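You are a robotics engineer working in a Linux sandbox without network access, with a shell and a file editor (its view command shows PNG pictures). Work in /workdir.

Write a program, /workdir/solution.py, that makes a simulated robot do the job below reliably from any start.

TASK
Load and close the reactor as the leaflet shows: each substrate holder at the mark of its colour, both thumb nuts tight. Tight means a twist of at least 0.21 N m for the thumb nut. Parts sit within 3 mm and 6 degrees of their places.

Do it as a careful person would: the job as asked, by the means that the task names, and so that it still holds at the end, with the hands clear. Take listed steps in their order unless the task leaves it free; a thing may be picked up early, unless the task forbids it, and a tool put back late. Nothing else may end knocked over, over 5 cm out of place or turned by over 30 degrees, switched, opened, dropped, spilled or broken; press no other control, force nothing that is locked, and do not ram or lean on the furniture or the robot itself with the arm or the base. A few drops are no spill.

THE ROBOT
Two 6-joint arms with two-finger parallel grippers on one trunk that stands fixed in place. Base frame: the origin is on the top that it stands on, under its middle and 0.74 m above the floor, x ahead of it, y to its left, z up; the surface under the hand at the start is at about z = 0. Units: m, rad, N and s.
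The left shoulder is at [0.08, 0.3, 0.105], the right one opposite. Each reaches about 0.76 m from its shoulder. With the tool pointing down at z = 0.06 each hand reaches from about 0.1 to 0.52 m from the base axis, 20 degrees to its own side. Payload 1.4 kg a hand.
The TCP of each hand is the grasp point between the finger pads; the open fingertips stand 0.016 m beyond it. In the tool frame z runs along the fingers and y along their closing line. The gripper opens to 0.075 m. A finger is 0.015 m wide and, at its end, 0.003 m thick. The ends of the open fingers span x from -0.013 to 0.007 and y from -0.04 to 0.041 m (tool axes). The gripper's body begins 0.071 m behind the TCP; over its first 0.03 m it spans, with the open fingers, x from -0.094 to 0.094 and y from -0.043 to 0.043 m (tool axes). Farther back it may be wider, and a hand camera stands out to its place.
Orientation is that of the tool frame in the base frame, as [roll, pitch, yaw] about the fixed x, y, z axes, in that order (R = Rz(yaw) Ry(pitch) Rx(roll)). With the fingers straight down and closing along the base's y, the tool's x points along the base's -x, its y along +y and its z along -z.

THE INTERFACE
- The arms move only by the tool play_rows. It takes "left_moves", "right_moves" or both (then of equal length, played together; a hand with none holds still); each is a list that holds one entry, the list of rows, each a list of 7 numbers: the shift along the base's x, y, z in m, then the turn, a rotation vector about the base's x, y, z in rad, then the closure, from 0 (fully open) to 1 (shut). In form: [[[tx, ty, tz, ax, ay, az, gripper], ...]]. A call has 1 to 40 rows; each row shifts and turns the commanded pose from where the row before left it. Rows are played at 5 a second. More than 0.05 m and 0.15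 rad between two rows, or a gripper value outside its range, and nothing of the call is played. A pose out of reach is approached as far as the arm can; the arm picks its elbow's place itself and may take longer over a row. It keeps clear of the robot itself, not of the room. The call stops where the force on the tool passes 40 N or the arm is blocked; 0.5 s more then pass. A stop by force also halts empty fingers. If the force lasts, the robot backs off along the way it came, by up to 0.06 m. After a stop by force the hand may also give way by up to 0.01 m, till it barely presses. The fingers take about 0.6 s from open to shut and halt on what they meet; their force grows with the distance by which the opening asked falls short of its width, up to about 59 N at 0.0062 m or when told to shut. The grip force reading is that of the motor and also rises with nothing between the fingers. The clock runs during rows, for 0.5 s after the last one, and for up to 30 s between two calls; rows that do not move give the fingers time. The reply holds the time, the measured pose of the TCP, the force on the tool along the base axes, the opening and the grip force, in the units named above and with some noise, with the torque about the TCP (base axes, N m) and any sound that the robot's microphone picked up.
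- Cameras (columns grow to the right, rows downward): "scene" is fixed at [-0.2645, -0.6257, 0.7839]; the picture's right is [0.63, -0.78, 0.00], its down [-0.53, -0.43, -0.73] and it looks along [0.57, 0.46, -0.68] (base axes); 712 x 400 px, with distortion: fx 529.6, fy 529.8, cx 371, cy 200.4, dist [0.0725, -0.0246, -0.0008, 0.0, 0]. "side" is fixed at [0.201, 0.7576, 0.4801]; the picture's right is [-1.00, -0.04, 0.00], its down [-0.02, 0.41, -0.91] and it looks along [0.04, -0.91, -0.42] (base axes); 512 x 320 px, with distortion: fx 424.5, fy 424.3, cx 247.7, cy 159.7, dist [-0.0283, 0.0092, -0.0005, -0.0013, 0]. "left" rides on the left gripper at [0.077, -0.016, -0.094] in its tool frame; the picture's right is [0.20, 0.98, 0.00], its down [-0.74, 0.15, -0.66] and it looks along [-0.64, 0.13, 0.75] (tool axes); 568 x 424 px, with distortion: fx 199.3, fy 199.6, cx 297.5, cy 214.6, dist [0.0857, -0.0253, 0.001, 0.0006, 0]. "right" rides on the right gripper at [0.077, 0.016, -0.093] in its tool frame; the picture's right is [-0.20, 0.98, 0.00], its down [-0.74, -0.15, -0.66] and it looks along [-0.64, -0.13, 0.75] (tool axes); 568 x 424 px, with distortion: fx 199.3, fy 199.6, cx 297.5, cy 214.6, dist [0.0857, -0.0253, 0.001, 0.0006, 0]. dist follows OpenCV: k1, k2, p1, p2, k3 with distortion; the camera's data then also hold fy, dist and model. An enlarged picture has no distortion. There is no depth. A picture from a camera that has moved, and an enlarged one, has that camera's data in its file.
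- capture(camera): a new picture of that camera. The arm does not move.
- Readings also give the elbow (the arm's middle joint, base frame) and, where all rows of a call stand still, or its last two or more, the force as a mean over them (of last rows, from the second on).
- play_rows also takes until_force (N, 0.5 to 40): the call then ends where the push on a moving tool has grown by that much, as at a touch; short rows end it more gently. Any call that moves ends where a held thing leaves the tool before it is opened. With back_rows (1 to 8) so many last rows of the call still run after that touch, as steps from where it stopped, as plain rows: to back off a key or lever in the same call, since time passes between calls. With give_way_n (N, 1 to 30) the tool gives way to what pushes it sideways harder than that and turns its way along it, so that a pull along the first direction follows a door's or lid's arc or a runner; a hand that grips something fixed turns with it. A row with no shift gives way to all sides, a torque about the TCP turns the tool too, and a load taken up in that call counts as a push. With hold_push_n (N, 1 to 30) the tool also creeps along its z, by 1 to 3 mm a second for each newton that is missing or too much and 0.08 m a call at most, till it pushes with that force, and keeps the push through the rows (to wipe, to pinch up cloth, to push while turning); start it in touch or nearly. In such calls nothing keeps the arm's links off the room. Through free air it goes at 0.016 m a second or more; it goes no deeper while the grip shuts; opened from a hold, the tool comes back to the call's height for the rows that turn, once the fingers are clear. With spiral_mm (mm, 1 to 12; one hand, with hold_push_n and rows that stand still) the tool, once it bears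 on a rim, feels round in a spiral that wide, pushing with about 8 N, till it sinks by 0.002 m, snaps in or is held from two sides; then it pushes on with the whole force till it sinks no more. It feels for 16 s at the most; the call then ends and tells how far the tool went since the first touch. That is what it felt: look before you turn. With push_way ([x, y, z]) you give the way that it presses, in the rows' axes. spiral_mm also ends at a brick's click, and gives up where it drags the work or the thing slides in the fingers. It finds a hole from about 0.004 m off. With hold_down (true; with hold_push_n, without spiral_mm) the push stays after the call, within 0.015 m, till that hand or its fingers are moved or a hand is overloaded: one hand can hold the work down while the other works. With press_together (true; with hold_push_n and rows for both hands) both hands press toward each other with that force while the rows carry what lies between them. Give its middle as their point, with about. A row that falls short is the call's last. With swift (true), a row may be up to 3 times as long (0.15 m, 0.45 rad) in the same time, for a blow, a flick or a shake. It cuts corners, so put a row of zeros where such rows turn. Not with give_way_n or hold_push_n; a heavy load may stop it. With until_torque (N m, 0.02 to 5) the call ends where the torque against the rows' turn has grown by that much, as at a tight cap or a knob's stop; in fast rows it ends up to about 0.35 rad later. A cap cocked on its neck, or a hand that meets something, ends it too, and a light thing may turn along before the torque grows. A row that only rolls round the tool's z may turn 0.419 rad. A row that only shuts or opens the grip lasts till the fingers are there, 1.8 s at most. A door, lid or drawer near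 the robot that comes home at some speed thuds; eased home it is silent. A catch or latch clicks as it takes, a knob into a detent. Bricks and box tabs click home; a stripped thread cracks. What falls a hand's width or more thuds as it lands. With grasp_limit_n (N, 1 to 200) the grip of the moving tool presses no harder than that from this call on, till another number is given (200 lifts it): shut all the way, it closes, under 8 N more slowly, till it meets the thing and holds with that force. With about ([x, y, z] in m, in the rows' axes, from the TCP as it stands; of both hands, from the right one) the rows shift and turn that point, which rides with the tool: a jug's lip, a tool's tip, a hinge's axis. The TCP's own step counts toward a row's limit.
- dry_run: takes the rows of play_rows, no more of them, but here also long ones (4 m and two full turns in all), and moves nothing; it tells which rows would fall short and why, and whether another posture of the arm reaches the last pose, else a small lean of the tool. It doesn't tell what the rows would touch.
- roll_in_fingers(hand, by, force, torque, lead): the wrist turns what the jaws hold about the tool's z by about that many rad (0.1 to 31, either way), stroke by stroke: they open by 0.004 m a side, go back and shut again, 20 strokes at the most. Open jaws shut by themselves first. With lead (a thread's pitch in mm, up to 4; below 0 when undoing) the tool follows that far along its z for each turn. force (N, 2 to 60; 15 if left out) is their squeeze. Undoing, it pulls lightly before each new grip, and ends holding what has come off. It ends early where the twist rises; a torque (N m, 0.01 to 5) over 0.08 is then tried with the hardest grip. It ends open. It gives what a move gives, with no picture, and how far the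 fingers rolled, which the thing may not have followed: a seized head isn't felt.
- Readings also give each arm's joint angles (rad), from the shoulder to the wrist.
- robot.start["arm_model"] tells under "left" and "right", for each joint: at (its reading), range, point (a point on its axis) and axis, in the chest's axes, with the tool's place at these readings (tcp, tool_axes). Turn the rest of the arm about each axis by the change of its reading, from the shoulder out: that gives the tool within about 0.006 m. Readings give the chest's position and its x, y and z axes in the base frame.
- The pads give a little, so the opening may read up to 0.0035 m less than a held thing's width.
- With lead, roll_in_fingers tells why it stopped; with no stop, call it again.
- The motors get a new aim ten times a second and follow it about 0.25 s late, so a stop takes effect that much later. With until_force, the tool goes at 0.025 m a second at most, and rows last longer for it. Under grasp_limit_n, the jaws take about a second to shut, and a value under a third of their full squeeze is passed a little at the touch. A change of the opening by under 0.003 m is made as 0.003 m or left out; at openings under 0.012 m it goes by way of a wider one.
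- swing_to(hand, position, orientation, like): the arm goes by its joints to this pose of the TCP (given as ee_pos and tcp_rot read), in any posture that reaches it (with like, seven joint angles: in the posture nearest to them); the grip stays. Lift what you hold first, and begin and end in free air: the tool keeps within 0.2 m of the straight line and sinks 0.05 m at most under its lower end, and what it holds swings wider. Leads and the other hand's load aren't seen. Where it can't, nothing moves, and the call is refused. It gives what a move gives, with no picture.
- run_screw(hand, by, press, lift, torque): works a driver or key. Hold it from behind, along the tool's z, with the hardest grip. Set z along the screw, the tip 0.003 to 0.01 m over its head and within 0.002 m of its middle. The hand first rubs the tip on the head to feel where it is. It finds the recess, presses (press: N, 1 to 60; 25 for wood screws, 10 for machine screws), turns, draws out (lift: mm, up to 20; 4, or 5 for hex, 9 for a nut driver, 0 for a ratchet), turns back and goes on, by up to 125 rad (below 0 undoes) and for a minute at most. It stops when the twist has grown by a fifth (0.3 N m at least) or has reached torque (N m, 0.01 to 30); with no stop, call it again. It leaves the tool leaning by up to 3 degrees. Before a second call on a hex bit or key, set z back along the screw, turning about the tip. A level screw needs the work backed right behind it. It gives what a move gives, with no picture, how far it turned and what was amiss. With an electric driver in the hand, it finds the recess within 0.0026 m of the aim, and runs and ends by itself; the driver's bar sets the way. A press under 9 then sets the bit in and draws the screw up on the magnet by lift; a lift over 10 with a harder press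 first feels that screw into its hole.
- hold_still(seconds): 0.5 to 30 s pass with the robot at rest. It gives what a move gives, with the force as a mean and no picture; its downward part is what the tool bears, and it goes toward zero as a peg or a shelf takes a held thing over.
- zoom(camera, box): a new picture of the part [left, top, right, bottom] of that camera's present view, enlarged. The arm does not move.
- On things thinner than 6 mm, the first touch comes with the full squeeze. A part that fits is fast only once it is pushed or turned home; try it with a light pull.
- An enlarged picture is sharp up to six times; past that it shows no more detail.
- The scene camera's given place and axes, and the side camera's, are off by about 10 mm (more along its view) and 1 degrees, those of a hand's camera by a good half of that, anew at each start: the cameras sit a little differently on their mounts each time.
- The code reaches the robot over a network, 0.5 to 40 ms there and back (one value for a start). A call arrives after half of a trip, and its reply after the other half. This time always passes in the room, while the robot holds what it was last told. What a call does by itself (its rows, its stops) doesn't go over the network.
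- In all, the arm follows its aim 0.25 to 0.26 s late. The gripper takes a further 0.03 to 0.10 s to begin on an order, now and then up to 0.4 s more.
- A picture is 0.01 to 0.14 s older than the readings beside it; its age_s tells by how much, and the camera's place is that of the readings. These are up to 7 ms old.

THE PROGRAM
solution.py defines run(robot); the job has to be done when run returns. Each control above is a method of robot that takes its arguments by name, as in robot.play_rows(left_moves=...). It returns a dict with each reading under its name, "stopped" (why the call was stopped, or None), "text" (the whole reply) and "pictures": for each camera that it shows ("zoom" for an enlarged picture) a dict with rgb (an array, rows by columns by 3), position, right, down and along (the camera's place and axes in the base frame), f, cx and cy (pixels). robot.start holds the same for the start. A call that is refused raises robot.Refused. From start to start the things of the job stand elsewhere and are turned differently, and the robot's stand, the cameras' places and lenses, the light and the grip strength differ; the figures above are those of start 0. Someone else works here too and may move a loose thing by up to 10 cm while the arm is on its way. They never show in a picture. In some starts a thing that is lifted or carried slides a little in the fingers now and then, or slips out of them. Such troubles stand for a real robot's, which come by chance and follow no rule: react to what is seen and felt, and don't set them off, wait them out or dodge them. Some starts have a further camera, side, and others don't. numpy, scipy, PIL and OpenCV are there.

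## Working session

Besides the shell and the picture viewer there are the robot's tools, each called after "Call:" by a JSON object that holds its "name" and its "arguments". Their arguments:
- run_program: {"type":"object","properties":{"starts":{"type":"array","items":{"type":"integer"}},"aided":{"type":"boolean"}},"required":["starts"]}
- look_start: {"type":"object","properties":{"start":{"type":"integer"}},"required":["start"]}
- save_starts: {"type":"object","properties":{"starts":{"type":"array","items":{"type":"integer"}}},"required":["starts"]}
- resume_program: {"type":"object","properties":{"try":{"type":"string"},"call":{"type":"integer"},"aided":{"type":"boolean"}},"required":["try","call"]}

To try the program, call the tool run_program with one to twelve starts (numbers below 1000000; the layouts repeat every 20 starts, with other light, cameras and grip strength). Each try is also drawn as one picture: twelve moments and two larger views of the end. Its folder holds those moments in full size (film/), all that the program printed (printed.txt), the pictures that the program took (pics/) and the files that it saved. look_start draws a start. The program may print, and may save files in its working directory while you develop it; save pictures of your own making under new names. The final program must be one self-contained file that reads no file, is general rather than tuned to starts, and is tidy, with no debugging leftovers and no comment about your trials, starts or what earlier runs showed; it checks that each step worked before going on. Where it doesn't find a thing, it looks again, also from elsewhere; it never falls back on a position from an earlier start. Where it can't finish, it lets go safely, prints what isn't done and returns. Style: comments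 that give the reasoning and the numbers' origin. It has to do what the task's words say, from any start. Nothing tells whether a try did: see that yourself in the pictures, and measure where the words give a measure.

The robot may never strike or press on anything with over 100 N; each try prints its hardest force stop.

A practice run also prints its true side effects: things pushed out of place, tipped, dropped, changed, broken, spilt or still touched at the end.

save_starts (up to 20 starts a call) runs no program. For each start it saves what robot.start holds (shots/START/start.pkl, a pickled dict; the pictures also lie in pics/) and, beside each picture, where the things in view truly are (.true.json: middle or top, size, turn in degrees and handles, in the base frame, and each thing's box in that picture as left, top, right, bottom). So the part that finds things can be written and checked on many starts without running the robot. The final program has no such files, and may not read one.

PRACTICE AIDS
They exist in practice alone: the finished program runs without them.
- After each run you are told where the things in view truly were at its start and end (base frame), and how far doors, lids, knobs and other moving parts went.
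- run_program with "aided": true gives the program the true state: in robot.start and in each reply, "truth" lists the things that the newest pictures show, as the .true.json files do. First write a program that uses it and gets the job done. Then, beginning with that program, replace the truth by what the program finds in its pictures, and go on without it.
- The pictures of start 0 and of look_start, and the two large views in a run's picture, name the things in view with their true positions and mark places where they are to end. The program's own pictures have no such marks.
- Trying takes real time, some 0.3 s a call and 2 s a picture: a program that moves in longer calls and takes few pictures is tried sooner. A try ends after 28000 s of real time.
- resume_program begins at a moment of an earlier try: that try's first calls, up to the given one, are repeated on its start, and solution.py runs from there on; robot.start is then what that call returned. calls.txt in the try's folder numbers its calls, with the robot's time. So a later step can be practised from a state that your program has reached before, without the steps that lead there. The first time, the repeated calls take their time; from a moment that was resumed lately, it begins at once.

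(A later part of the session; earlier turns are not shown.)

Call:
{"name": "run_program", "arguments": {"starts": [100,101,103,107,108,110,111,113,115,116,117,118], "aided": false}}

```text
start 100: the program ran to its end; ended at 2018 s after 1025 calls; force stops 0; side effects: none; picture: runs/033_start100/film.png
truly, at the start (base frame, m): reactor block middle [0.291, -0.193, 0.058], turned 179.0 degrees; white liner middle [0.416, 0.227, 0.034], turned 11.0 degrees; blue substrate holder middle [0.24, 0.14, 0.038], turned -96.0 degrees; liner lid middle [0.298, 0.206, 0.021], turned -179.0 degrees; white liner middle [0.389, 0.124, 0.034], turned -96.0 degrees; orange substrate holder middle [0.232, 0.068, 0.038], turned -96.0 degrees; liner lid middle [0.315, 0.132, 0.021], turned -96.0 degrees; white liner middle [0.381, 0.051, 0.034], turned -96.0 degrees; green substrate holder middle [0.248, 0.213, 0.038], turned -96.0 degrees; liner lid middle [0.306, 0.06, 0.021], turned -96.0 degrees; clamp bar middle [0.353, -0.397, 0.024], turned -82.0 degrees; disc spring pack middle [0.218, -0.315, 0.014], turned -123.0 degrees; disc spring pack middle [0.3, -0.407, 0.014], turned -101.0 degrees; thumb nut middle [0.232, -0.491, 0.017], turned -163.0 degrees; thumb nut middle [0.3, -0.505, 0.017], turned -16.0 degrees; clamp board middle [0.304, -0.404, 0.01], turned -82.0 degrees
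truly, at the end (base frame, m): reactor block middle [0.291, -0.193, 0.058], turned 179.0 degrees; white liner middle [0.235, -0.192, 0.046], turned 91.0 degrees; blue substrate holder middle [0.348, -0.193, 0.054], turned -148.0 degrees; liner lid middle [0.235, -0.192, 0.078], turned 35.0 degrees; white liner middle [0.291, -0.193, 0.046], turned -32.0 degrees; orange substrate holder middle [0.291, -0.192, 0.054], turned 38.0 degrees; liner lid middle [0.291, -0.193, 0.078], turned -129.0 degrees; white liner middle [0.347, -0.194, 0.046], turned 88.0 degrees; green substrate holder middle [0.236, -0.192, 0.054], turned -85.0 degrees; liner lid middle [0.346, -0.194, 0.078], turned -131.0 degrees; clamp bar middle [0.29, -0.193, 0.094], turned -1.0 degrees; disc spring pack middle [0.193, -0.192, 0.103], turned 33.0 degrees; thumb nut middle [0.389, -0.195, 0.118], turned 148.0 degrees; thumb nut middle [0.418, -0.266, 0.009], turned 107.0 degrees; blue t-shirt middle [0.237, 0.423, 0.044], its own corners (two of the hem, then the upper outer ends) [[0.143, 0.414, 0.003], [0.247, 0.441, 0.002], [0.156, 0.294, 0.012], [0.168, 0.482, 0.001]], the middle of its top edge [0.347, 0.39, 0.005], 12% lying open; clamp board middle [0.303, -0.405, 0.01], turned -82.0 degrees
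Looking again: the liner has been moved.
Looking again: no clear way for the right arm.
Looking again: no clear way for the right arm.
Looking again: the thumb nut is not in its place.
Looking again: the thumb nut is not in its place.
Looking again: there is no way to take the thumb nut to its place.
Looking again: there is no way to take the thumb nut to its place.
Looking again: there is no way to take the thumb nut to its place.
Looking again: there is no way to take the thumb nut to its place.
Looking again: there is no way to take the thumb nut to its place.
Looking again: there is no way to take the thumb nut to its place.
Looking again: there is no way to take the thumb nut to its place.
Looking again: there is no way to take the thumb nut to its place.
Looking again: there is no way to take the thumb nut to its place.
Looking again: there is no way to take the thumb nut to its place.
Looking again: there is no way to take the thumb nut to its place.
Looking again: there is no way to take the thumb nut to its place.
Looking again: there is no way to take the thumb nut to its place.
Looking again: there is no way to take the thumb nut to its place.
Giving up: the same step has failed too often.
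Not done: 1 x thumb nut not in place.
Not done: the thumb nuts are not tight.

start 101: the program ran to its end; ended at 2281 s after 1249 calls; force stops 0; side effects: none; picture: runs/033_start101/film.png
truly, at the start (base frame, m): reactor block middle [0.323, -0.102, 0.058], turned 71.0 degrees; white liner middle [0.367, 0.278, 0.034], turned 39.0 degrees; blue substrate holder middle [0.224, 0.197, 0.038], turned -35.0 degrees; liner lid middle [0.285, 0.256, 0.021], turned 108.0 degrees; white liner middle [0.38, 0.186, 0.034], turned -94.0 degrees; orange substrate holder middle [0.23, 0.097, 0.038], turned -90.0 degrees; liner lid middle [0.305, 0.17, 0.021], turned -90.0 degrees; white liner middle [0.458, 0.127, 0.018], turned 95.0 degrees; green substrate holder middle [0.23, 0.243, 0.038], turned -90.0 degrees; liner lid middle [0.305, 0.097, 0.021], turned -90.0 degrees; clamp bar middle [0.345, -0.385, 0.024], turned -90.0 degrees; disc spring pack middle [0.255, -0.295, 0.014], turned -90.0 degrees; disc spring pack middle [0.405, -0.306, 0.006], turned -21.0 degrees; thumb nut middle [0.198, -0.37, 0.013], turned -31.0 degrees; thumb nut middle [0.286, -0.479, 0.017], turned -145.0 degrees; reactor leaflet middle [0.562, -0.307, 0.133], turned -84.0 degrees
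truly, at the end (base frame, m): reactor block middle [0.322, -0.101, 0.058], turned 72.0 degrees; white liner middle [0.323, -0.101, 0.046], turned -67.0 degrees; liner lid middle [0.34, -0.049, 0.077], turned -119.0 degrees; white liner middle [0.305, -0.154, 0.046], turned -160.0 degrees; orange substrate holder middle [0.323, -0.103, 0.054], turned 89.0 degrees; liner lid middle [0.322, -0.102, 0.077], turned 165.0 degrees; white liner middle [0.34, -0.049, 0.046], turned -139.0 degrees; green substrate holder middle [0.34, -0.048, 0.054], turned 28.0 degrees; liner lid middle [0.304, -0.154, 0.077], turned -137.0 degrees; clamp bar middle [0.322, -0.101, 0.093], turned 72.0 degrees; disc spring pack middle [0.292, -0.194, 0.103], turned -39.0 degrees; disc spring pack middle [0.353, -0.009, 0.103], turned 14.0 degrees; thumb nut middle [0.353, -0.008, 0.117], turned -121.0 degrees; thumb nut middle [0.292, -0.194, 0.117], turned -85.0 degrees; blue t-shirt middle [0.237, 0.473, 0.044], its own corners (two of the hem, then the upper outer ends) [[0.143, 0.464, 0.003], [0.247, 0.491, 0.002], [0.156, 0.344, 0.012], [0.168, 0.532, 0.001]], the middle of its top edge [0.347, 0.44, 0.005], 12% lying open; clamp board middle [0.295, -0.385, 0.01], turned -90.0 degrees
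Looking again: the left arm stopped: stopped in row 14 (left hand): the held thing left the tool; the commanded pose is now the measured one.
Looking again: the lid has been moved.
The reactor is loaded and closed.

start 103: the program ran to its end; ended at 1785 s after 994 calls; force stops 0; side effects: none; picture: runs/033_start103/film.png
truly, at the start (base frame, m): reactor block middle [0.298, -0.094, 0.058], turned -88.0 degrees; white liner middle [0.379, 0.224, 0.034], turned 140.0 degrees; blue substrate holder middle [0.217, 0.2, 0.038], turned -63.0 degrees; liner lid middle [0.284, 0.288, 0.019], turned 27.0 degrees; white liner middle [0.401, 0.155, 0.034], turned 87.0 degrees; orange substrate holder middle [0.23, 0.097, 0.038], turned -90.0 degrees; liner lid middle [0.305, 0.17, 0.021], turned -90.0 degrees; white liner middle [0.38, 0.097, 0.034], turned -90.0 degrees; green substrate holder middle [0.214, 0.257, 0.038], turned -115.0 degrees; liner lid middle [0.305, 0.097, 0.021], turned -90.0 degrees; clamp bar middle [0.31, -0.372, 0.024], turned -87.0 degrees; disc spring pack middle [0.216, -0.286, 0.014], turned -87.0 degrees; disc spring pack middle [0.402, -0.371, 0.006], turned 101.0 degrees; thumb nut middle [0.411, -0.428, 0.009], turned -120.0 degrees; thumb nut middle [0.224, -0.466, 0.017], turned -87.0 degrees; reactor leaflet middle [0.568, -0.332, 0.133], turned -93.0 degrees
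truly, at the end (base frame, m): reactor block middle [0.298, -0.094, 0.058], turned -88.0 degrees; white liner middle [0.3, -0.15, 0.046], turned 39.0 degrees; blue substrate holder middle [0.297, -0.037, 0.054], turned -132.0 degrees; liner lid middle [0.3, -0.15, 0.077], turned -126.0 degrees; white liner middle [0.298, -0.093, 0.046], turned 59.0 degrees; orange substrate holder middle [0.299, -0.094, 0.054], turned 101.0 degrees; liner lid middle [0.299, -0.093, 0.077], turned -103.0 degrees; white liner middle [0.296, -0.037, 0.046], turned -104.0 degrees; green substrate holder middle [0.3, -0.15, 0.054], turned -149.0 degrees; liner lid middle [0.296, -0.037, 0.077], turned 92.0 degrees; clamp bar middle [0.298, -0.093, 0.093], turned 92.0 degrees; disc spring pack middle [0.295, 0.005, 0.103], turned 113.0 degrees; disc spring pack middle [0.301, -0.191, 0.103], turned -63.0 degrees; thumb nut middle [0.296, 0.004, 0.117], turned 144.0 degrees; thumb nut middle [0.301, -0.192, 0.117], turned -138.0 degrees; blue t-shirt middle [0.237, 0.473, 0.044], its own corners (two of the hem, then the upper outer ends) [[0.143, 0.464, 0.003], [0.247, 0.491, 0.002], [0.156, 0.344, 0.012], [0.168, 0.532, 0.001]], the middle of its top edge [0.347, 0.44, 0.005], 12% lying open
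The reactor is loaded and closed.

start 107: the program ran to its end; ended at 1996 s after 1070 calls; force stops 0; side effects: none; picture: runs/033_start107/film.png
truly, at the start (base frame, m): reactor block middle [0.324, 0.018, 0.058], turned -168.0 degrees; white liner middle [0.435, 0.353, 0.034], turned 141.0 degrees; blue substrate holder middle [0.281, 0.298, 0.038], turned 84.0 degrees; liner lid middle [0.355, 0.343, 0.021], turned -90.0 degrees; white liner middle [0.461, 0.272, 0.034], turned -143.0 degrees; orange substrate holder middle [0.257, 0.244, 0.038], turned -151.0 degrees; liner lid middle [0.38, 0.272, 0.021], turned -24.0 degrees; white liner middle [0.43, 0.197, 0.034], turned -90.0 degrees; green substrate holder middle [0.323, 0.414, 0.012], turned 179.0 degrees; liner lid middle [0.355, 0.197, 0.021], turned -90.0 degrees; clamp bar middle [0.395, -0.285, 0.024], turned -90.0 degrees; disc spring pack middle [0.24, -0.186, 0.011], turned -85.0 degrees; disc spring pack middle [0.246, -0.248, 0.01], turned -77.0 degrees; thumb nut middle [0.245, -0.357, 0.01], turned 166.0 degrees; thumb nut middle [0.305, -0.375, 0.017], turned -90.0 degrees; liner board middle [0.355, 0.27, 0.004], turned -90.0 degrees
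truly, at the end (base frame, m): reactor block middle [0.325, 0.019, 0.058], turned -169.0 degrees; white liner middle [0.27, 0.008, 0.046], turned 81.0 degrees; blue substrate holder middle [0.38, 0.032, 0.054], turned 53.0 degrees; liner lid middle [0.27, 0.009, 0.078], turned -134.0 degrees; white liner middle [0.325, 0.019, 0.046], turned 5.0 degrees; orange substrate holder middle [0.326, 0.018, 0.054], turned 17.0 degrees; liner lid middle [0.326, 0.019, 0.078], turned -62.0 degrees; white liner middle [0.38, 0.03, 0.046], turned 41.0 degrees; green substrate holder middle [0.271, 0.009, 0.054], turned 94.0 degrees; liner lid middle [0.38, 0.031, 0.078], turned 170.0 degrees; clamp bar middle [0.326, 0.019, 0.094], turned -169.0 degrees; disc spring pack middle [0.421, 0.038, 0.103], turned -104.0 degrees; disc spring pack middle [0.229, 0.0, 0.103], turned -96.0 degrees; thumb nut middle [0.229, 0.0, 0.118], turned 155.0 degrees; thumb nut middle [0.421, 0.038, 0.118], turned 159.0 degrees; blue t-shirt middle [0.287, 0.572, 0.044], its own corners (two of the hem, then the upper outer ends) [[0.193, 0.564, 0.003], [0.297, 0.591, 0.002], [0.207, 0.443, 0.012], [0.218, 0.632, 0.001]], the middle of its top edge [0.397, 0.54, 0.005], 12% lying open
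Looking again: the left arm stopped: stopped in row 20 (left hand): the arm was blocked (hand on something outside); the commanded pose is now the measured one.
Looking again: the spring pack has been moved.
The reactor is loaded and closed.

start 108: the program ran to its end; ended at 1835 s after 1022 calls; force stops 0; side effects: none; picture: runs/033_start108/film.png
truly, at the start (base frame, m): reactor block middle [0.326, -0.048, 0.058], turned 94.0 degrees; white liner middle [0.421, 0.3, 0.034], turned -85.0 degrees; blue substrate holder middle [0.278, 0.215, 0.038], turned -85.0 degrees; liner lid middle [0.347, 0.294, 0.021], turned -85.0 degrees; white liner middle [0.428, 0.228, 0.034], turned -85.0 degrees; orange substrate holder middle [0.207, 0.15, 0.012], turned 91.0 degrees; liner lid middle [0.353, 0.221, 0.021], turned -85.0 degrees; white liner middle [0.434, 0.155, 0.034], turned -85.0 degrees; green substrate holder middle [0.255, 0.28, 0.038], turned 53.0 degrees; liner lid middle [0.359, 0.149, 0.021], turned -85.0 degrees; clamp bar middle [0.411, -0.327, 0.024], turned -86.0 degrees; disc spring pack middle [0.315, -0.244, 0.014], turned -86.0 degrees; disc spring pack middle [0.242, -0.275, 0.006], turned 132.0 degrees; thumb nut middle [0.241, -0.354, 0.009], turned -40.0 degrees; thumb nut middle [0.277, -0.418, 0.017], turned 81.0 degrees; clamp board middle [0.361, -0.331, 0.01], turned -86.0 degrees
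truly, at the end (base frame, m): reactor block middle [0.326, -0.048, 0.058], turned 94.0 degrees; white liner middle [0.322, 0.007, 0.046], turned -125.0 degrees; blue substrate holder middle [0.33, -0.104, 0.054], turned -178.0 degrees; liner lid middle [0.322, 0.008, 0.077], turned -110.0 degrees; white liner middle [0.326, -0.048, 0.046], turned -142.0 degrees; orange substrate holder middle [0.326, -0.049, 0.054], turned -170.0 degrees; liner lid middle [0.326, -0.048, 0.077], turned -112.0 degrees; white liner middle [0.33, -0.104, 0.046], turned -101.0 degrees; green substrate holder middle [0.323, 0.008, 0.054], turned 159.0 degrees; liner lid middle [0.331, -0.103, 0.077], turned -65.0 degrees; clamp bar middle [0.327, -0.048, 0.093], turned 94.0 degrees; disc spring pack middle [0.333, -0.145, 0.102], turned -110.0 degrees; disc spring pack middle [0.318, 0.049, 0.103], turned -37.0 degrees; thumb nut middle [0.333, -0.146, 0.117], turned 44.0 degrees; thumb nut middle [0.319, 0.05, 0.117], turned 134.0 degrees; blue t-shirt middle [0.287, 0.523, 0.044], its own corners (two of the hem, then the upper outer ends) [[0.193, 0.514, 0.003], [0.297, 0.541, 0.002], [0.206, 0.394, 0.012], [0.218, 0.582, 0.001]], the middle of its top edge [0.397, 0.49, 0.005], 12% lying open
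Looking again: the left arm cannot reach there.
Looking again: no clear way for the left arm.
The reactor is loaded and closed.

start 110: the program ran to its end; ended at 1970 s after 1143 calls; force stops 0; side effects: none; picture: runs/033_start110/film.png
truly, at the start (base frame, m): reactor block middle [0.354, -0.241, 0.058], turned -2.0 degrees; white liner middle [0.465, 0.271, 0.018], turned 178.0 degrees; blue substrate holder middle [0.407, 0.161, 0.038], turned 112.0 degrees; liner lid middle [0.264, 0.12, 0.021], turned 98.0 degrees; white liner middle [0.503, 0.096, 0.018], turned 82.0 degrees; orange substrate holder middle [0.28, 0.047, 0.038], turned -90.0 degrees; liner lid middle [0.355, 0.12, 0.021], turned -90.0 degrees; white liner middle [0.43, 0.047, 0.034], turned -90.0 degrees; green substrate holder middle [0.262, 0.206, 0.038], turned -133.0 degrees; liner lid middle [0.368, 0.046, 0.021], turned -116.0 degrees; clamp bar middle [0.4, -0.443, 0.024], turned -88.0 degrees; disc spring pack middle [0.242, -0.335, 0.006], turned 68.0 degrees; disc spring pack middle [0.447, -0.422, 0.011], turned -139.0 degrees; thumb nut middle [0.349, -0.463, 0.017], turned -49.0 degrees; thumb nut middle [0.266, -0.522, 0.017], turned 71.0 degrees; blue t-shirt middle [0.287, 0.423, 0.044], its own corners (two of the hem, then the upper outer ends) [[0.193, 0.414, 0.003], [0.297, 0.441, 0.002], [0.206, 0.294, 0.012], [0.218, 0.482, 0.001]], the middle of its top edge [0.397, 0.39, 0.005], 12% lying open
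truly, at the end (base frame, m): reactor block middle [0.354, -0.24, 0.058], turned -2.0 degrees; white liner middle [0.41, -0.242, 0.046], turned 130.0 degrees; blue substrate holder middle [0.298, -0.238, 0.054], turned 36.0 degrees; liner lid middle [0.409, -0.241, 0.078], turned 128.0 degrees; white liner middle [0.354, -0.241, 0.046], turned -161.0 degrees; orange substrate holder middle [0.353, -0.241, 0.054], turned 70.0 degrees; liner lid middle [0.354, -0.241, 0.078], turned -105.0 degrees; white liner middle [0.298, -0.238, 0.046], turned -150.0 degrees; liner lid middle [0.298, -0.238, 0.078], turned 35.0 degrees; clamp bar middle [0.353, -0.24, 0.094], turned -2.0 degrees; disc spring pack middle [0.256, -0.238, 0.103], turned 124.0 degrees; disc spring pack middle [0.451, -0.244, 0.103], turned 98.0 degrees; thumb nut middle [0.256, -0.237, 0.118], turned -39.0 degrees; thumb nut middle [0.489, -0.25, 0.014], turned -118.0 degrees; blue t-shirt middle [0.287, 0.423, 0.044], its own corners (two of the hem, then the upper outer ends) [[0.193, 0.414, 0.003], [0.297, 0.441, 0.002], [0.206, 0.294, 0.012], [0.218, 0.482, 0.001]], the middle of its top edge [0.397, 0.39, 0.005], 12% lying open; clamp board middle [0.351, -0.445, 0.01], turned -88.0 degrees
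Looking again: the thumb nut is not in its place.
Looking again: the thumb nut is not in its place.
Looking again: there is no way to take the thumb nut to its place.
Looking again: there is no way to take the thumb nut to its place.
Looking again: there is no way to take the thumb nut to its place.
Looking again: there is no way to take the thumb nut to its place.
Looking again: there is no way to take the thumb nut to its place.
Looking again: there is no way to take the thumb nut to its place.
Looking again: there is no way to take the thumb nut to its place.
Looking again: there is no way to take the thumb nut to its place.
Looking again: there is no way to take the thumb nut to its place.
Looking again: there is no way to take the thumb nut to its place.
Looking again: there is no way to take the thumb nut to its place.
Looking again: there is no way to take the thumb nut to its place.
Giving up: the same step has failed too often.
Not done: 1 x thumb nut not in place.
Not done: the thumb nuts are not tight.

start 111: the program ran to its end; ended at 1778 s after 957 calls; force stops 0; side effects: none; picture: runs/033_start111/film.png
truly, at the start (base frame, m): reactor block middle [0.272, -0.108, 0.058], turned 15.0 degrees; white liner middle [0.388, 0.257, 0.034], turned -88.0 degrees; blue substrate holder middle [0.241, 0.178, 0.038], turned -88.0 degrees; liner lid middle [0.313, 0.28, 0.021], turned -154.0 degrees; white liner middle [0.391, 0.184, 0.034], turned -88.0 degrees; orange substrate holder middle [0.222, 0.121, 0.038], turned -66.0 degrees; liner lid middle [0.33, 0.182, 0.021], turned -31.0 degrees; white liner middle [0.393, 0.111, 0.034], turned -88.0 degrees; green substrate holder middle [0.251, 0.275, 0.038], turned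 -38.0 degrees; liner lid middle [0.318, 0.108, 0.021], turned -88.0 degrees; clamp bar middle [0.345, -0.385, 0.024], turned -90.0 degrees; disc spring pack middle [0.265, -0.286, 0.014], turned -87.0 degrees; disc spring pack middle [0.19, -0.346, 0.011], turned -83.0 degrees; thumb nut middle [0.255, -0.41, 0.017], turned -90.0 degrees; thumb nut middle [0.402, -0.385, 0.009], turned 79.0 degrees; reactor leaflet middle [0.554, -0.362, 0.133], turned -91.0 degrees
truly, at the end (base frame, m): reactor block middle [0.272, -0.108, 0.058], turned 15.0 degrees; white liner middle [0.326, -0.093, 0.046], turned -77.0 degrees; blue substrate holder middle [0.217, -0.123, 0.054], turned 103.0 degrees; liner lid middle [0.326, -0.092, 0.077], turned 143.0 degrees; white liner middle [0.272, -0.108, 0.046], turned -149.0 degrees; orange substrate holder middle [0.272, -0.109, 0.054], turned 120.0 degrees; liner lid middle [0.272, -0.107, 0.077], turned 132.0 degrees; white liner middle [0.218, -0.123, 0.046], turned 72.0 degrees; green substrate holder middle [0.326, -0.093, 0.054], turned -142.0 degrees; liner lid middle [0.217, -0.123, 0.077], turned -115.0 degrees; clamp bar middle [0.271, -0.108, 0.093], turned 15.0 degrees; disc spring pack middle [0.177, -0.134, 0.103], turned -14.0 degrees; disc spring pack middle [0.366, -0.082, 0.103], turned -11.0 degrees; thumb nut middle [0.178, -0.134, 0.117], turned 6.0 degrees; thumb nut middle [0.367, -0.082, 0.117], turned -47.0 degrees; blue t-shirt middle [0.237, 0.473, 0.044], its own corners (two of the hem, then the upper outer ends) [[0.143, 0.464, 0.003], [0.247, 0.491, 0.002], [0.156, 0.344, 0.012], [0.168, 0.532, 0.001]], the middle of its top edge [0.347, 0.44, 0.005], 12% lying open
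The reactor is loaded and closed.

start 113: the program ran to its end; ended at 2169 s after 1153 calls; force stops 0; side effects: none; picture: runs/033_start113/film.png
truly, at the start (base frame, m): reactor block middle [0.295, -0.017, 0.058], turned -36.0 degrees; white liner middle [0.38, 0.293, 0.034], turned -90.0 degrees; blue substrate holder middle [0.292, 0.275, 0.038], turned -66.0 degrees; liner lid middle [0.286, 0.339, 0.018], turned 175.0 degrees; white liner middle [0.38, 0.22, 0.034], turned -90.0 degrees; orange substrate holder middle [0.23, 0.227, 0.038], turned 25.0 degrees; liner lid middle [0.305, 0.22, 0.021], turned -90.0 degrees; white liner middle [0.38, 0.147, 0.034], turned -90.0 degrees; green substrate holder middle [0.223, 0.317, 0.038], turned 24.0 degrees; liner lid middle [0.305, 0.147, 0.021], turned -90.0 degrees; clamp bar middle [0.345, -0.335, 0.024], turned -90.0 degrees; disc spring pack middle [0.223, -0.217, 0.014], turned -77.0 degrees; disc spring pack middle [0.232, -0.273, 0.014], turned 99.0 degrees; thumb nut middle [0.395, -0.366, 0.01], turned -51.0 degrees; thumb nut middle [0.282, -0.392, 0.017], turned 74.0 degrees; reactor leaflet middle [0.551, -0.292, 0.133], turned -93.0 degrees
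truly, at the end (base frame, m): reactor block middle [0.295, -0.017, 0.058], turned -36.0 degrees; white liner middle [0.341, -0.05, 0.046], turned -106.0 degrees; blue substrate holder middle [0.251, 0.016, 0.054], turned -116.0 degrees; liner lid middle [0.34, -0.05, 0.078], turned 96.0 degrees; white liner middle [0.295, -0.017, 0.046], turned 84.0 degrees; orange substrate holder middle [0.295, -0.017, 0.054], turned 150.0 degrees; liner lid middle [0.294, -0.017, 0.077], turned -119.0 degrees; white liner middle [0.25, 0.017, 0.046], turned -154.0 degrees; green substrate holder middle [0.341, -0.051, 0.054], turned -70.0 degrees; liner lid middle [0.249, 0.017, 0.078], turned -139.0 degrees; clamp bar middle [0.294, -0.017, 0.094], turned 144.0 degrees; disc spring pack middle [0.216, 0.041, 0.103], turned -113.0 degrees; disc spring pack middle [0.373, -0.075, 0.103], turned 34.0 degrees; thumb nut middle [0.216, 0.041, 0.118], turned -69.0 degrees; thumb nut middle [0.056, -0.431, 0.015], turned 21.0 degrees; blue t-shirt middle [0.237, 0.523, 0.044], its own corners (two of the hem, then the upper outer ends) [[0.143, 0.514, 0.003], [0.247, 0.541, 0.002], [0.156, 0.394, 0.012], [0.168, 0.582, 0.001]], the middle of its top edge [0.347, 0.49, 0.005], 12% lying open
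Looking again: the liner has been moved.
Looking again: the thumb nut is not in its place.
Looking again: the thumb nut is not in its place.
Looking again: the thumb nut is not where it was.
Looking again: the thumb nut is not where it was.
Looking again: the thumb nut is not where it was.
Looking again: the thumb nut does not lie as it did.
Looking again: the thumb nut is not where it was.
Looking again: the thumb nut is not where it was.
Looking again: the thumb nut is not where it was.
Looking again: the thumb nut is not where it was.
Looking again: the thumb nut is not where it was.
Looking again: the thumb nut is not where it was.
Looking again: the thumb nut is not where it was.
Looking again: the thumb nut is not where it was.
Looking again: the thumb nut does not lie as it did.
Looking again: the thumb nut is not where it was.
Giving up: the same step has failed too often.
Not done: 1 x thumb nut not in place.
Not done: the thumb nuts are not tight.

start 115: the program ran to its end; ended at 1880 s after 1105 calls; force stops 0; side effects: none; picture: runs/033_start115/film.png
truly, at the start (base frame, m): reactor block middle [0.256, -0.09, 0.058], turned -79.0 degrees; white liner middle [0.382, 0.262, 0.034], turned -82.0 degrees; blue substrate holder middle [0.214, 0.186, 0.038], turned 166.0 degrees; liner lid middle [0.3, 0.283, 0.021], turned 178.0 degrees; white liner middle [0.393, 0.19, 0.034], turned -82.0 degrees; orange substrate holder middle [0.255, 0.096, 0.038], turned -82.0 degrees; liner lid middle [0.319, 0.179, 0.021], turned -82.0 degrees; white liner middle [0.404, 0.118, 0.034], turned -82.0 degrees; green substrate holder middle [0.246, 0.267, 0.038], turned 75.0 degrees; liner lid middle [0.329, 0.107, 0.021], turned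 -82.0 degrees; clamp bar middle [0.369, -0.374, 0.024], turned -89.0 degrees; disc spring pack middle [0.278, -0.286, 0.014], turned -89.0 degrees; disc spring pack middle [0.237, -0.312, 0.014], turned -146.0 degrees; thumb nut middle [0.28, -0.401, 0.017], turned -89.0 degrees; thumb nut middle [0.223, -0.437, 0.013], turned 131.0 degrees; reactor leaflet middle [0.543, -0.364, 0.133], turned -92.0 degrees
truly, at the end (base frame, m): reactor block middle [0.256, -0.09, 0.058], turned -79.0 degrees; white liner middle [0.266, -0.145, 0.046], turned -106.0 degrees; blue substrate holder middle [0.245, -0.034, 0.054], turned 124.0 degrees; liner lid middle [0.266, -0.144, 0.077], turned 34.0 degrees; white liner middle [0.256, -0.089, 0.046], turned -133.0 degrees; orange substrate holder middle [0.256, -0.09, 0.054], turned -87.0 degrees; liner lid middle [0.256, -0.09, 0.077], turned 66.0 degrees; white liner middle [0.245, -0.035, 0.046], turned 72.0 degrees; green substrate holder middle [0.267, -0.146, 0.054], turned -51.0 degrees; liner lid middle [0.244, -0.035, 0.077], turned 93.0 degrees; clamp bar middle [0.256, -0.089, 0.093], turned 101.0 degrees; disc spring pack middle [0.237, 0.006, 0.103], turned 59.0 degrees; disc spring pack middle [0.275, -0.187, 0.103], turned -75.0 degrees; thumb nut middle [0.237, 0.006, 0.117], turned -23.0 degrees; thumb nut middle [0.274, -0.186, 0.117], turned 127.0 degrees; blue t-shirt middle [0.237, 0.473, 0.044], its own corners (two of the hem, then the upper outer ends) [[0.143, 0.464, 0.003], [0.247, 0.491, 0.002], [0.156, 0.344, 0.012], [0.168, 0.532, 0.001]], the middle of its top edge [0.347, 0.44, 0.005], 12% lying open
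The reactor is loaded and closed.

start 116: the program ran to its end; ended at 2072 s after 1102 calls; force stops 0; side effects: none; picture: runs/033_start116/film.png
truly, at the start (base frame, m): reactor block middle [0.341, -0.052, 0.058], turned -7.0 degrees; white liner middle [0.284, 0.27, 0.034], turned -15.0 degrees; blue substrate holder middle [0.28, 0.22, 0.038], turned -90.0 degrees; liner lid middle [0.355, 0.293, 0.021], turned -90.0 degrees; white liner middle [0.43, 0.22, 0.034], turned -90.0 degrees; orange substrate holder middle [0.28, 0.147, 0.038], turned -90.0 degrees; liner lid middle [0.348, 0.154, 0.021], turned 143.0 degrees; white liner middle [0.505, 0.341, 0.018], turned -87.0 degrees; green substrate holder middle [0.315, 0.367, 0.012], turned 174.0 degrees; liner lid middle [0.423, 0.156, 0.021], turned -114.0 degrees; clamp bar middle [0.398, -0.303, 0.024], turned -84.0 degrees; disc spring pack middle [0.26, -0.215, 0.014], turned -105.0 degrees; disc spring pack middle [0.348, -0.333, 0.014], turned -66.0 degrees; thumb nut middle [0.262, -0.3, 0.017], turned 118.0 degrees; thumb nut middle [0.273, -0.41, 0.017], turned 9.0 degrees; clamp board middle [0.348, -0.308, 0.01], turned -84.0 degrees
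truly, at the end (base frame, m): reactor block middle [0.341, -0.052, 0.058], turned -7.0 degrees; white liner middle [0.396, -0.058, 0.046], turned -125.0 degrees; blue substrate holder middle [0.285, -0.044, 0.054], turned -120.0 degrees; liner lid middle [0.396, -0.057, 0.077], turned 159.0 degrees; white liner middle [0.285, -0.044, 0.046], turned -135.0 degrees; orange substrate holder middle [0.341, -0.052, 0.054], turned -103.0 degrees; liner lid middle [0.284, -0.045, 0.077], turned 118.0 degrees; white liner middle [0.34, -0.051, 0.046], turned 63.0 degrees; green substrate holder middle [0.397, -0.058, 0.054], turned 52.0 degrees; liner lid middle [0.34, -0.051, 0.077], turned 18.0 degrees; clamp bar middle [0.34, -0.052, 0.093], turned 173.0 degrees; disc spring pack middle [0.243, -0.039, 0.103], turned 129.0 degrees; disc spring pack middle [0.437, -0.063, 0.103], turned 42.0 degrees; thumb nut middle [0.243, -0.039, 0.117], turned -74.0 degrees; thumb nut middle [0.438, -0.064, 0.117], turned -1.0 degrees; blue t-shirt middle [0.287, 0.523, 0.044], its own corners (two of the hem, then the upper outer ends) [[0.193, 0.514, 0.004], [0.297, 0.541, 0.002], [0.207, 0.393, 0.012], [0.218, 0.582, 0.001]], the middle of its top edge [0.397, 0.49, 0.005], 12% lying open
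Looking again: the spring pack has been moved.
The reactor is loaded and closed.

start 117: the program ran to its end; ended at 2191 s after 1172 calls; force stops 0; side effects: none; picture: runs/033_start117/film.png
truly, at the start (base frame, m): reactor block middle [0.374, -0.206, 0.058], turned 100.0 degrees; white liner middle [0.425, 0.172, 0.034], turned -85.0 degrees; blue substrate holder middle [0.281, 0.087, 0.038], turned -85.0 degrees; liner lid middle [0.365, 0.162, 0.021], turned 2.0 degrees; white liner middle [0.503, 0.13, 0.018], turned -81.0 degrees; orange substrate holder middle [0.265, 0.014, 0.038], turned -125.0 degrees; liner lid middle [0.356, 0.093, 0.021], turned -85.0 degrees; white liner middle [0.436, 0.026, 0.034], turned -85.0 degrees; green substrate holder middle [0.249, 0.14, 0.038], turned 117.0 degrees; liner lid middle [0.362, 0.021, 0.021], turned -85.0 degrees; clamp bar middle [0.395, -0.485, 0.024], turned -90.0 degrees; disc spring pack middle [0.336, -0.376, 0.014], turned 44.0 degrees; disc spring pack middle [0.456, -0.523, 0.006], turned 125.0 degrees; thumb nut middle [0.248, -0.467, 0.013], turned -106.0 degrees; thumb nut middle [0.272, -0.575, 0.017], turned 47.0 degrees; blue t-shirt middle [0.287, 0.373, 0.044], its own corners (two of the hem, then the upper outer ends) [[0.193, 0.364, 0.003], [0.297, 0.391, 0.002], [0.206, 0.244, 0.012], [0.218, 0.432, 0.001]], the middle of its top edge [0.397, 0.34, 0.005], 12% lying open
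truly, at the end (base frame, m): reactor block middle [0.374, -0.207, 0.058], turned 100.0 degrees; white liner middle [0.374, -0.207, 0.046], turned -64.0 degrees; blue substrate holder middle [0.383, -0.262, 0.054], turned 68.0 degrees; liner lid middle [0.365, -0.152, 0.077], turned -18.0 degrees; white liner middle [0.364, -0.152, 0.046], turned 0.0 degrees; orange substrate holder middle [0.374, -0.207, 0.054], turned -162.0 degrees; liner lid middle [0.374, -0.207, 0.077], turned 20.0 degrees; white liner middle [0.384, -0.262, 0.046], turned -57.0 degrees; green substrate holder middle [0.364, -0.153, 0.054], turned 72.0 degrees; liner lid middle [0.384, -0.262, 0.077], turned -125.0 degrees; clamp bar middle [0.374, -0.207, 0.093], turned -79.0 degrees; disc spring pack middle [0.391, -0.303, 0.102], turned -154.0 degrees; disc spring pack middle [0.356, -0.11, 0.103], turned -97.0 degrees; thumb nut middle [0.357, -0.11, 0.117], turned 67.0 degrees; thumb nut middle [0.391, -0.303, 0.117], turned -146.0 degrees; blue t-shirt middle [0.287, 0.373, 0.044], its own corners (two of the hem, then the upper outer ends) [[0.193, 0.364, 0.003], [0.297, 0.391, 0.002], [0.206, 0.244, 0.012], [0.218, 0.432, 0.001]], the middle of its top edge [0.397, 0.34, 0.005], 12% lying open
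The reactor is loaded and closed.

start 118: the program ran to its end; ended at 1961 s after 1099 calls; force stops 0; side effects: none; picture: runs/033_start118/film.png
truly, at the start (base frame, m): reactor block middle [0.36, -0.057, 0.058], turned -122.0 degrees; white liner middle [0.506, 0.279, 0.018], turned 88.0 degrees; blue substrate holder middle [0.28, 0.22, 0.038], turned -90.0 degrees; liner lid middle [0.252, 0.336, 0.017], turned -168.0 degrees; white liner middle [0.43, 0.22, 0.034], turned -90.0 degrees; orange substrate holder middle [0.285, 0.177, 0.038], turned -179.0 degrees; liner lid middle [0.365, 0.217, 0.021], turned -173.0 degrees; white liner middle [0.461, 0.148, 0.034], turned 15.0 degrees; green substrate holder middle [0.257, 0.264, 0.038], turned 12.0 degrees; liner lid middle [0.355, 0.147, 0.021], turned -90.0 degrees; clamp bar middle [0.395, -0.335, 0.024], turned -90.0 degrees; disc spring pack middle [0.341, -0.436, 0.014], turned -116.0 degrees; disc spring pack middle [0.242, -0.27, 0.006], turned 25.0 degrees; thumb nut middle [0.279, -0.357, 0.017], turned -173.0 degrees; thumb nut middle [0.271, -0.429, 0.017], turned -156.0 degrees; liner board middle [0.355, 0.22, 0.004], turned -90.0 degrees
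truly, at the end (base frame, m): reactor block middle [0.36, -0.057, 0.058], turned -122.0 degrees; white liner middle [0.33, -0.104, 0.046], turned -40.0 degrees; blue substrate holder middle [0.39, -0.01, 0.054], turned -65.0 degrees; liner lid middle [0.33, -0.105, 0.077], turned 35.0 degrees; white liner middle [0.36, -0.057, 0.046], turned -136.0 degrees; orange substrate holder middle [0.361, -0.056, 0.054], turned 113.0 degrees; liner lid middle [0.36, -0.056, 0.077], turned 138.0 degrees; white liner middle [0.389, -0.009, 0.046], turned -148.0 degrees; green substrate holder middle [0.331, -0.106, 0.054], turned 26.0 degrees; liner lid middle [0.389, -0.009, 0.077], turned 105.0 degrees; clamp bar middle [0.36, -0.056, 0.093], turned 58.0 degrees; disc spring pack middle [0.308, -0.141, 0.103], turned -32.0 degrees; disc spring pack middle [0.411, 0.027, 0.103], turned -49.0 degrees; thumb nut middle [0.411, 0.027, 0.117], turned 53.0 degrees; thumb nut middle [0.308, -0.14, 0.117], turned 8.0 degrees; blue t-shirt middle [0.287, 0.523, 0.044], its own corners (two of the hem, then the upper outer ends) [[0.193, 0.514, 0.003], [0.297, 0.541, 0.002], [0.206, 0.394, 0.012], [0.218, 0.582, 0.001]], the middle of its top edge [0.397, 0.49, 0.005], 12% lying open
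Looking again: the liner has been moved.
The reactor is loaded and closed.
```

```bash
cd /workdir; cat dev/t.sh; for s in 100 110 113 107 108; do echo == $s; grep -n "TROUBLE" runs/033_start$s/dbg.txt | head -6 | cut -c1-200; done
```

```text
#!/bin/bash
# t.sh RUN_startS from to [pattern]
awk -v a=$2 -v b=$3 '{n=substr($1,2)+0} n>=a && n<=b' /workdir/runs/$1/dbg.txt | grep -E "${4:-plan|TROUBLE|found|gone|inspected|pick|gripped|SEAT}" | sed 's/; the commanded pose is now the measured one//g; s/work>advance>//; s/  */ /g; s/array//g; s/\.[0-9][0-9]\?\([] ]\)/&/g' | cut -c1-${W:-170}
== 100
260:[286 601s] TROUBLE the liner has been moved work>advance>move_part>pick
269:[294 630s] TROUBLE no clear way for the right arm work>advance>move_part>pick>approach>go_to_first
275:[298 637s] TROUBLE no clear way for the right arm work>advance>move_part>pick>approach>go_to_first
976:[842 1540s] TROUBLE the thumb nut is not in its place work>advance>move_part>check_place
986:[855 1566s] TROUBLE the thumb nut is not in its place work>recover>check_place
1135:[970 1814s] TROUBLE there is no way to take the thumb nut to its place work>advance>move_part>plan
== 110
1295:[1076 1846s] TROUBLE the thumb nut is not in its place work>advance>move_part>check_place
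1305:[1089 1875s] TROUBLE the thumb nut is not in its place work>recover>check_place
1311:[1096 1886s] TROUBLE there is no way to take the thumb nut to its place work>advance>move_part>plan
1316:[1100 1893s] TROUBLE there is no way to take the thumb nut to its place work>advance>move_part>plan
1321:[1104 1900s] TROUBLE there is no way to take the thumb nut to its place work>advance>move_part>plan
1326:[1108 1906s] TROUBLE there is no way to take the thumb nut to its place work>advance>move_part>plan
== 113
184:[195 354s] TROUBLE the liner has been moved work>advance>move_part>pick
1059:[826 1293s] TROUBLE the thumb nut is not in its place work>advance>move_part>check_place
1069:[839 1320s] TROUBLE the thumb nut is not in its place work>recover>check_place
1229:[978 1700s] TROUBLE the thumb nut is not where it was work>advance>move_part>inspect
1235:[989 1733s] TROUBLE the thumb nut is not where it was work>advance>move_part>inspect
1243:[1002 1770s] TROUBLE the thumb nut is not where it was work>advance>move_part>inspect
== 107
571:[489 891s] TROUBLE the left arm stopped: stopped in row 20 (left hand): the arm was blocked (hand on something outside); the commanded pose is now the measured one work>advance>move_part>insert>di
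661:[537 976s] TROUBLE the spring pack has been moved work>advance>move_part>pick
== 108
200:[210 400s] TROUBLE the left arm cannot reach there work>advance>move_part>insert>dip_in>press_home>wiggle>within_reach
335:[312 570s] TROUBLE no clear way for the left arm work>advance>move_part>set_down>go_to_first
```

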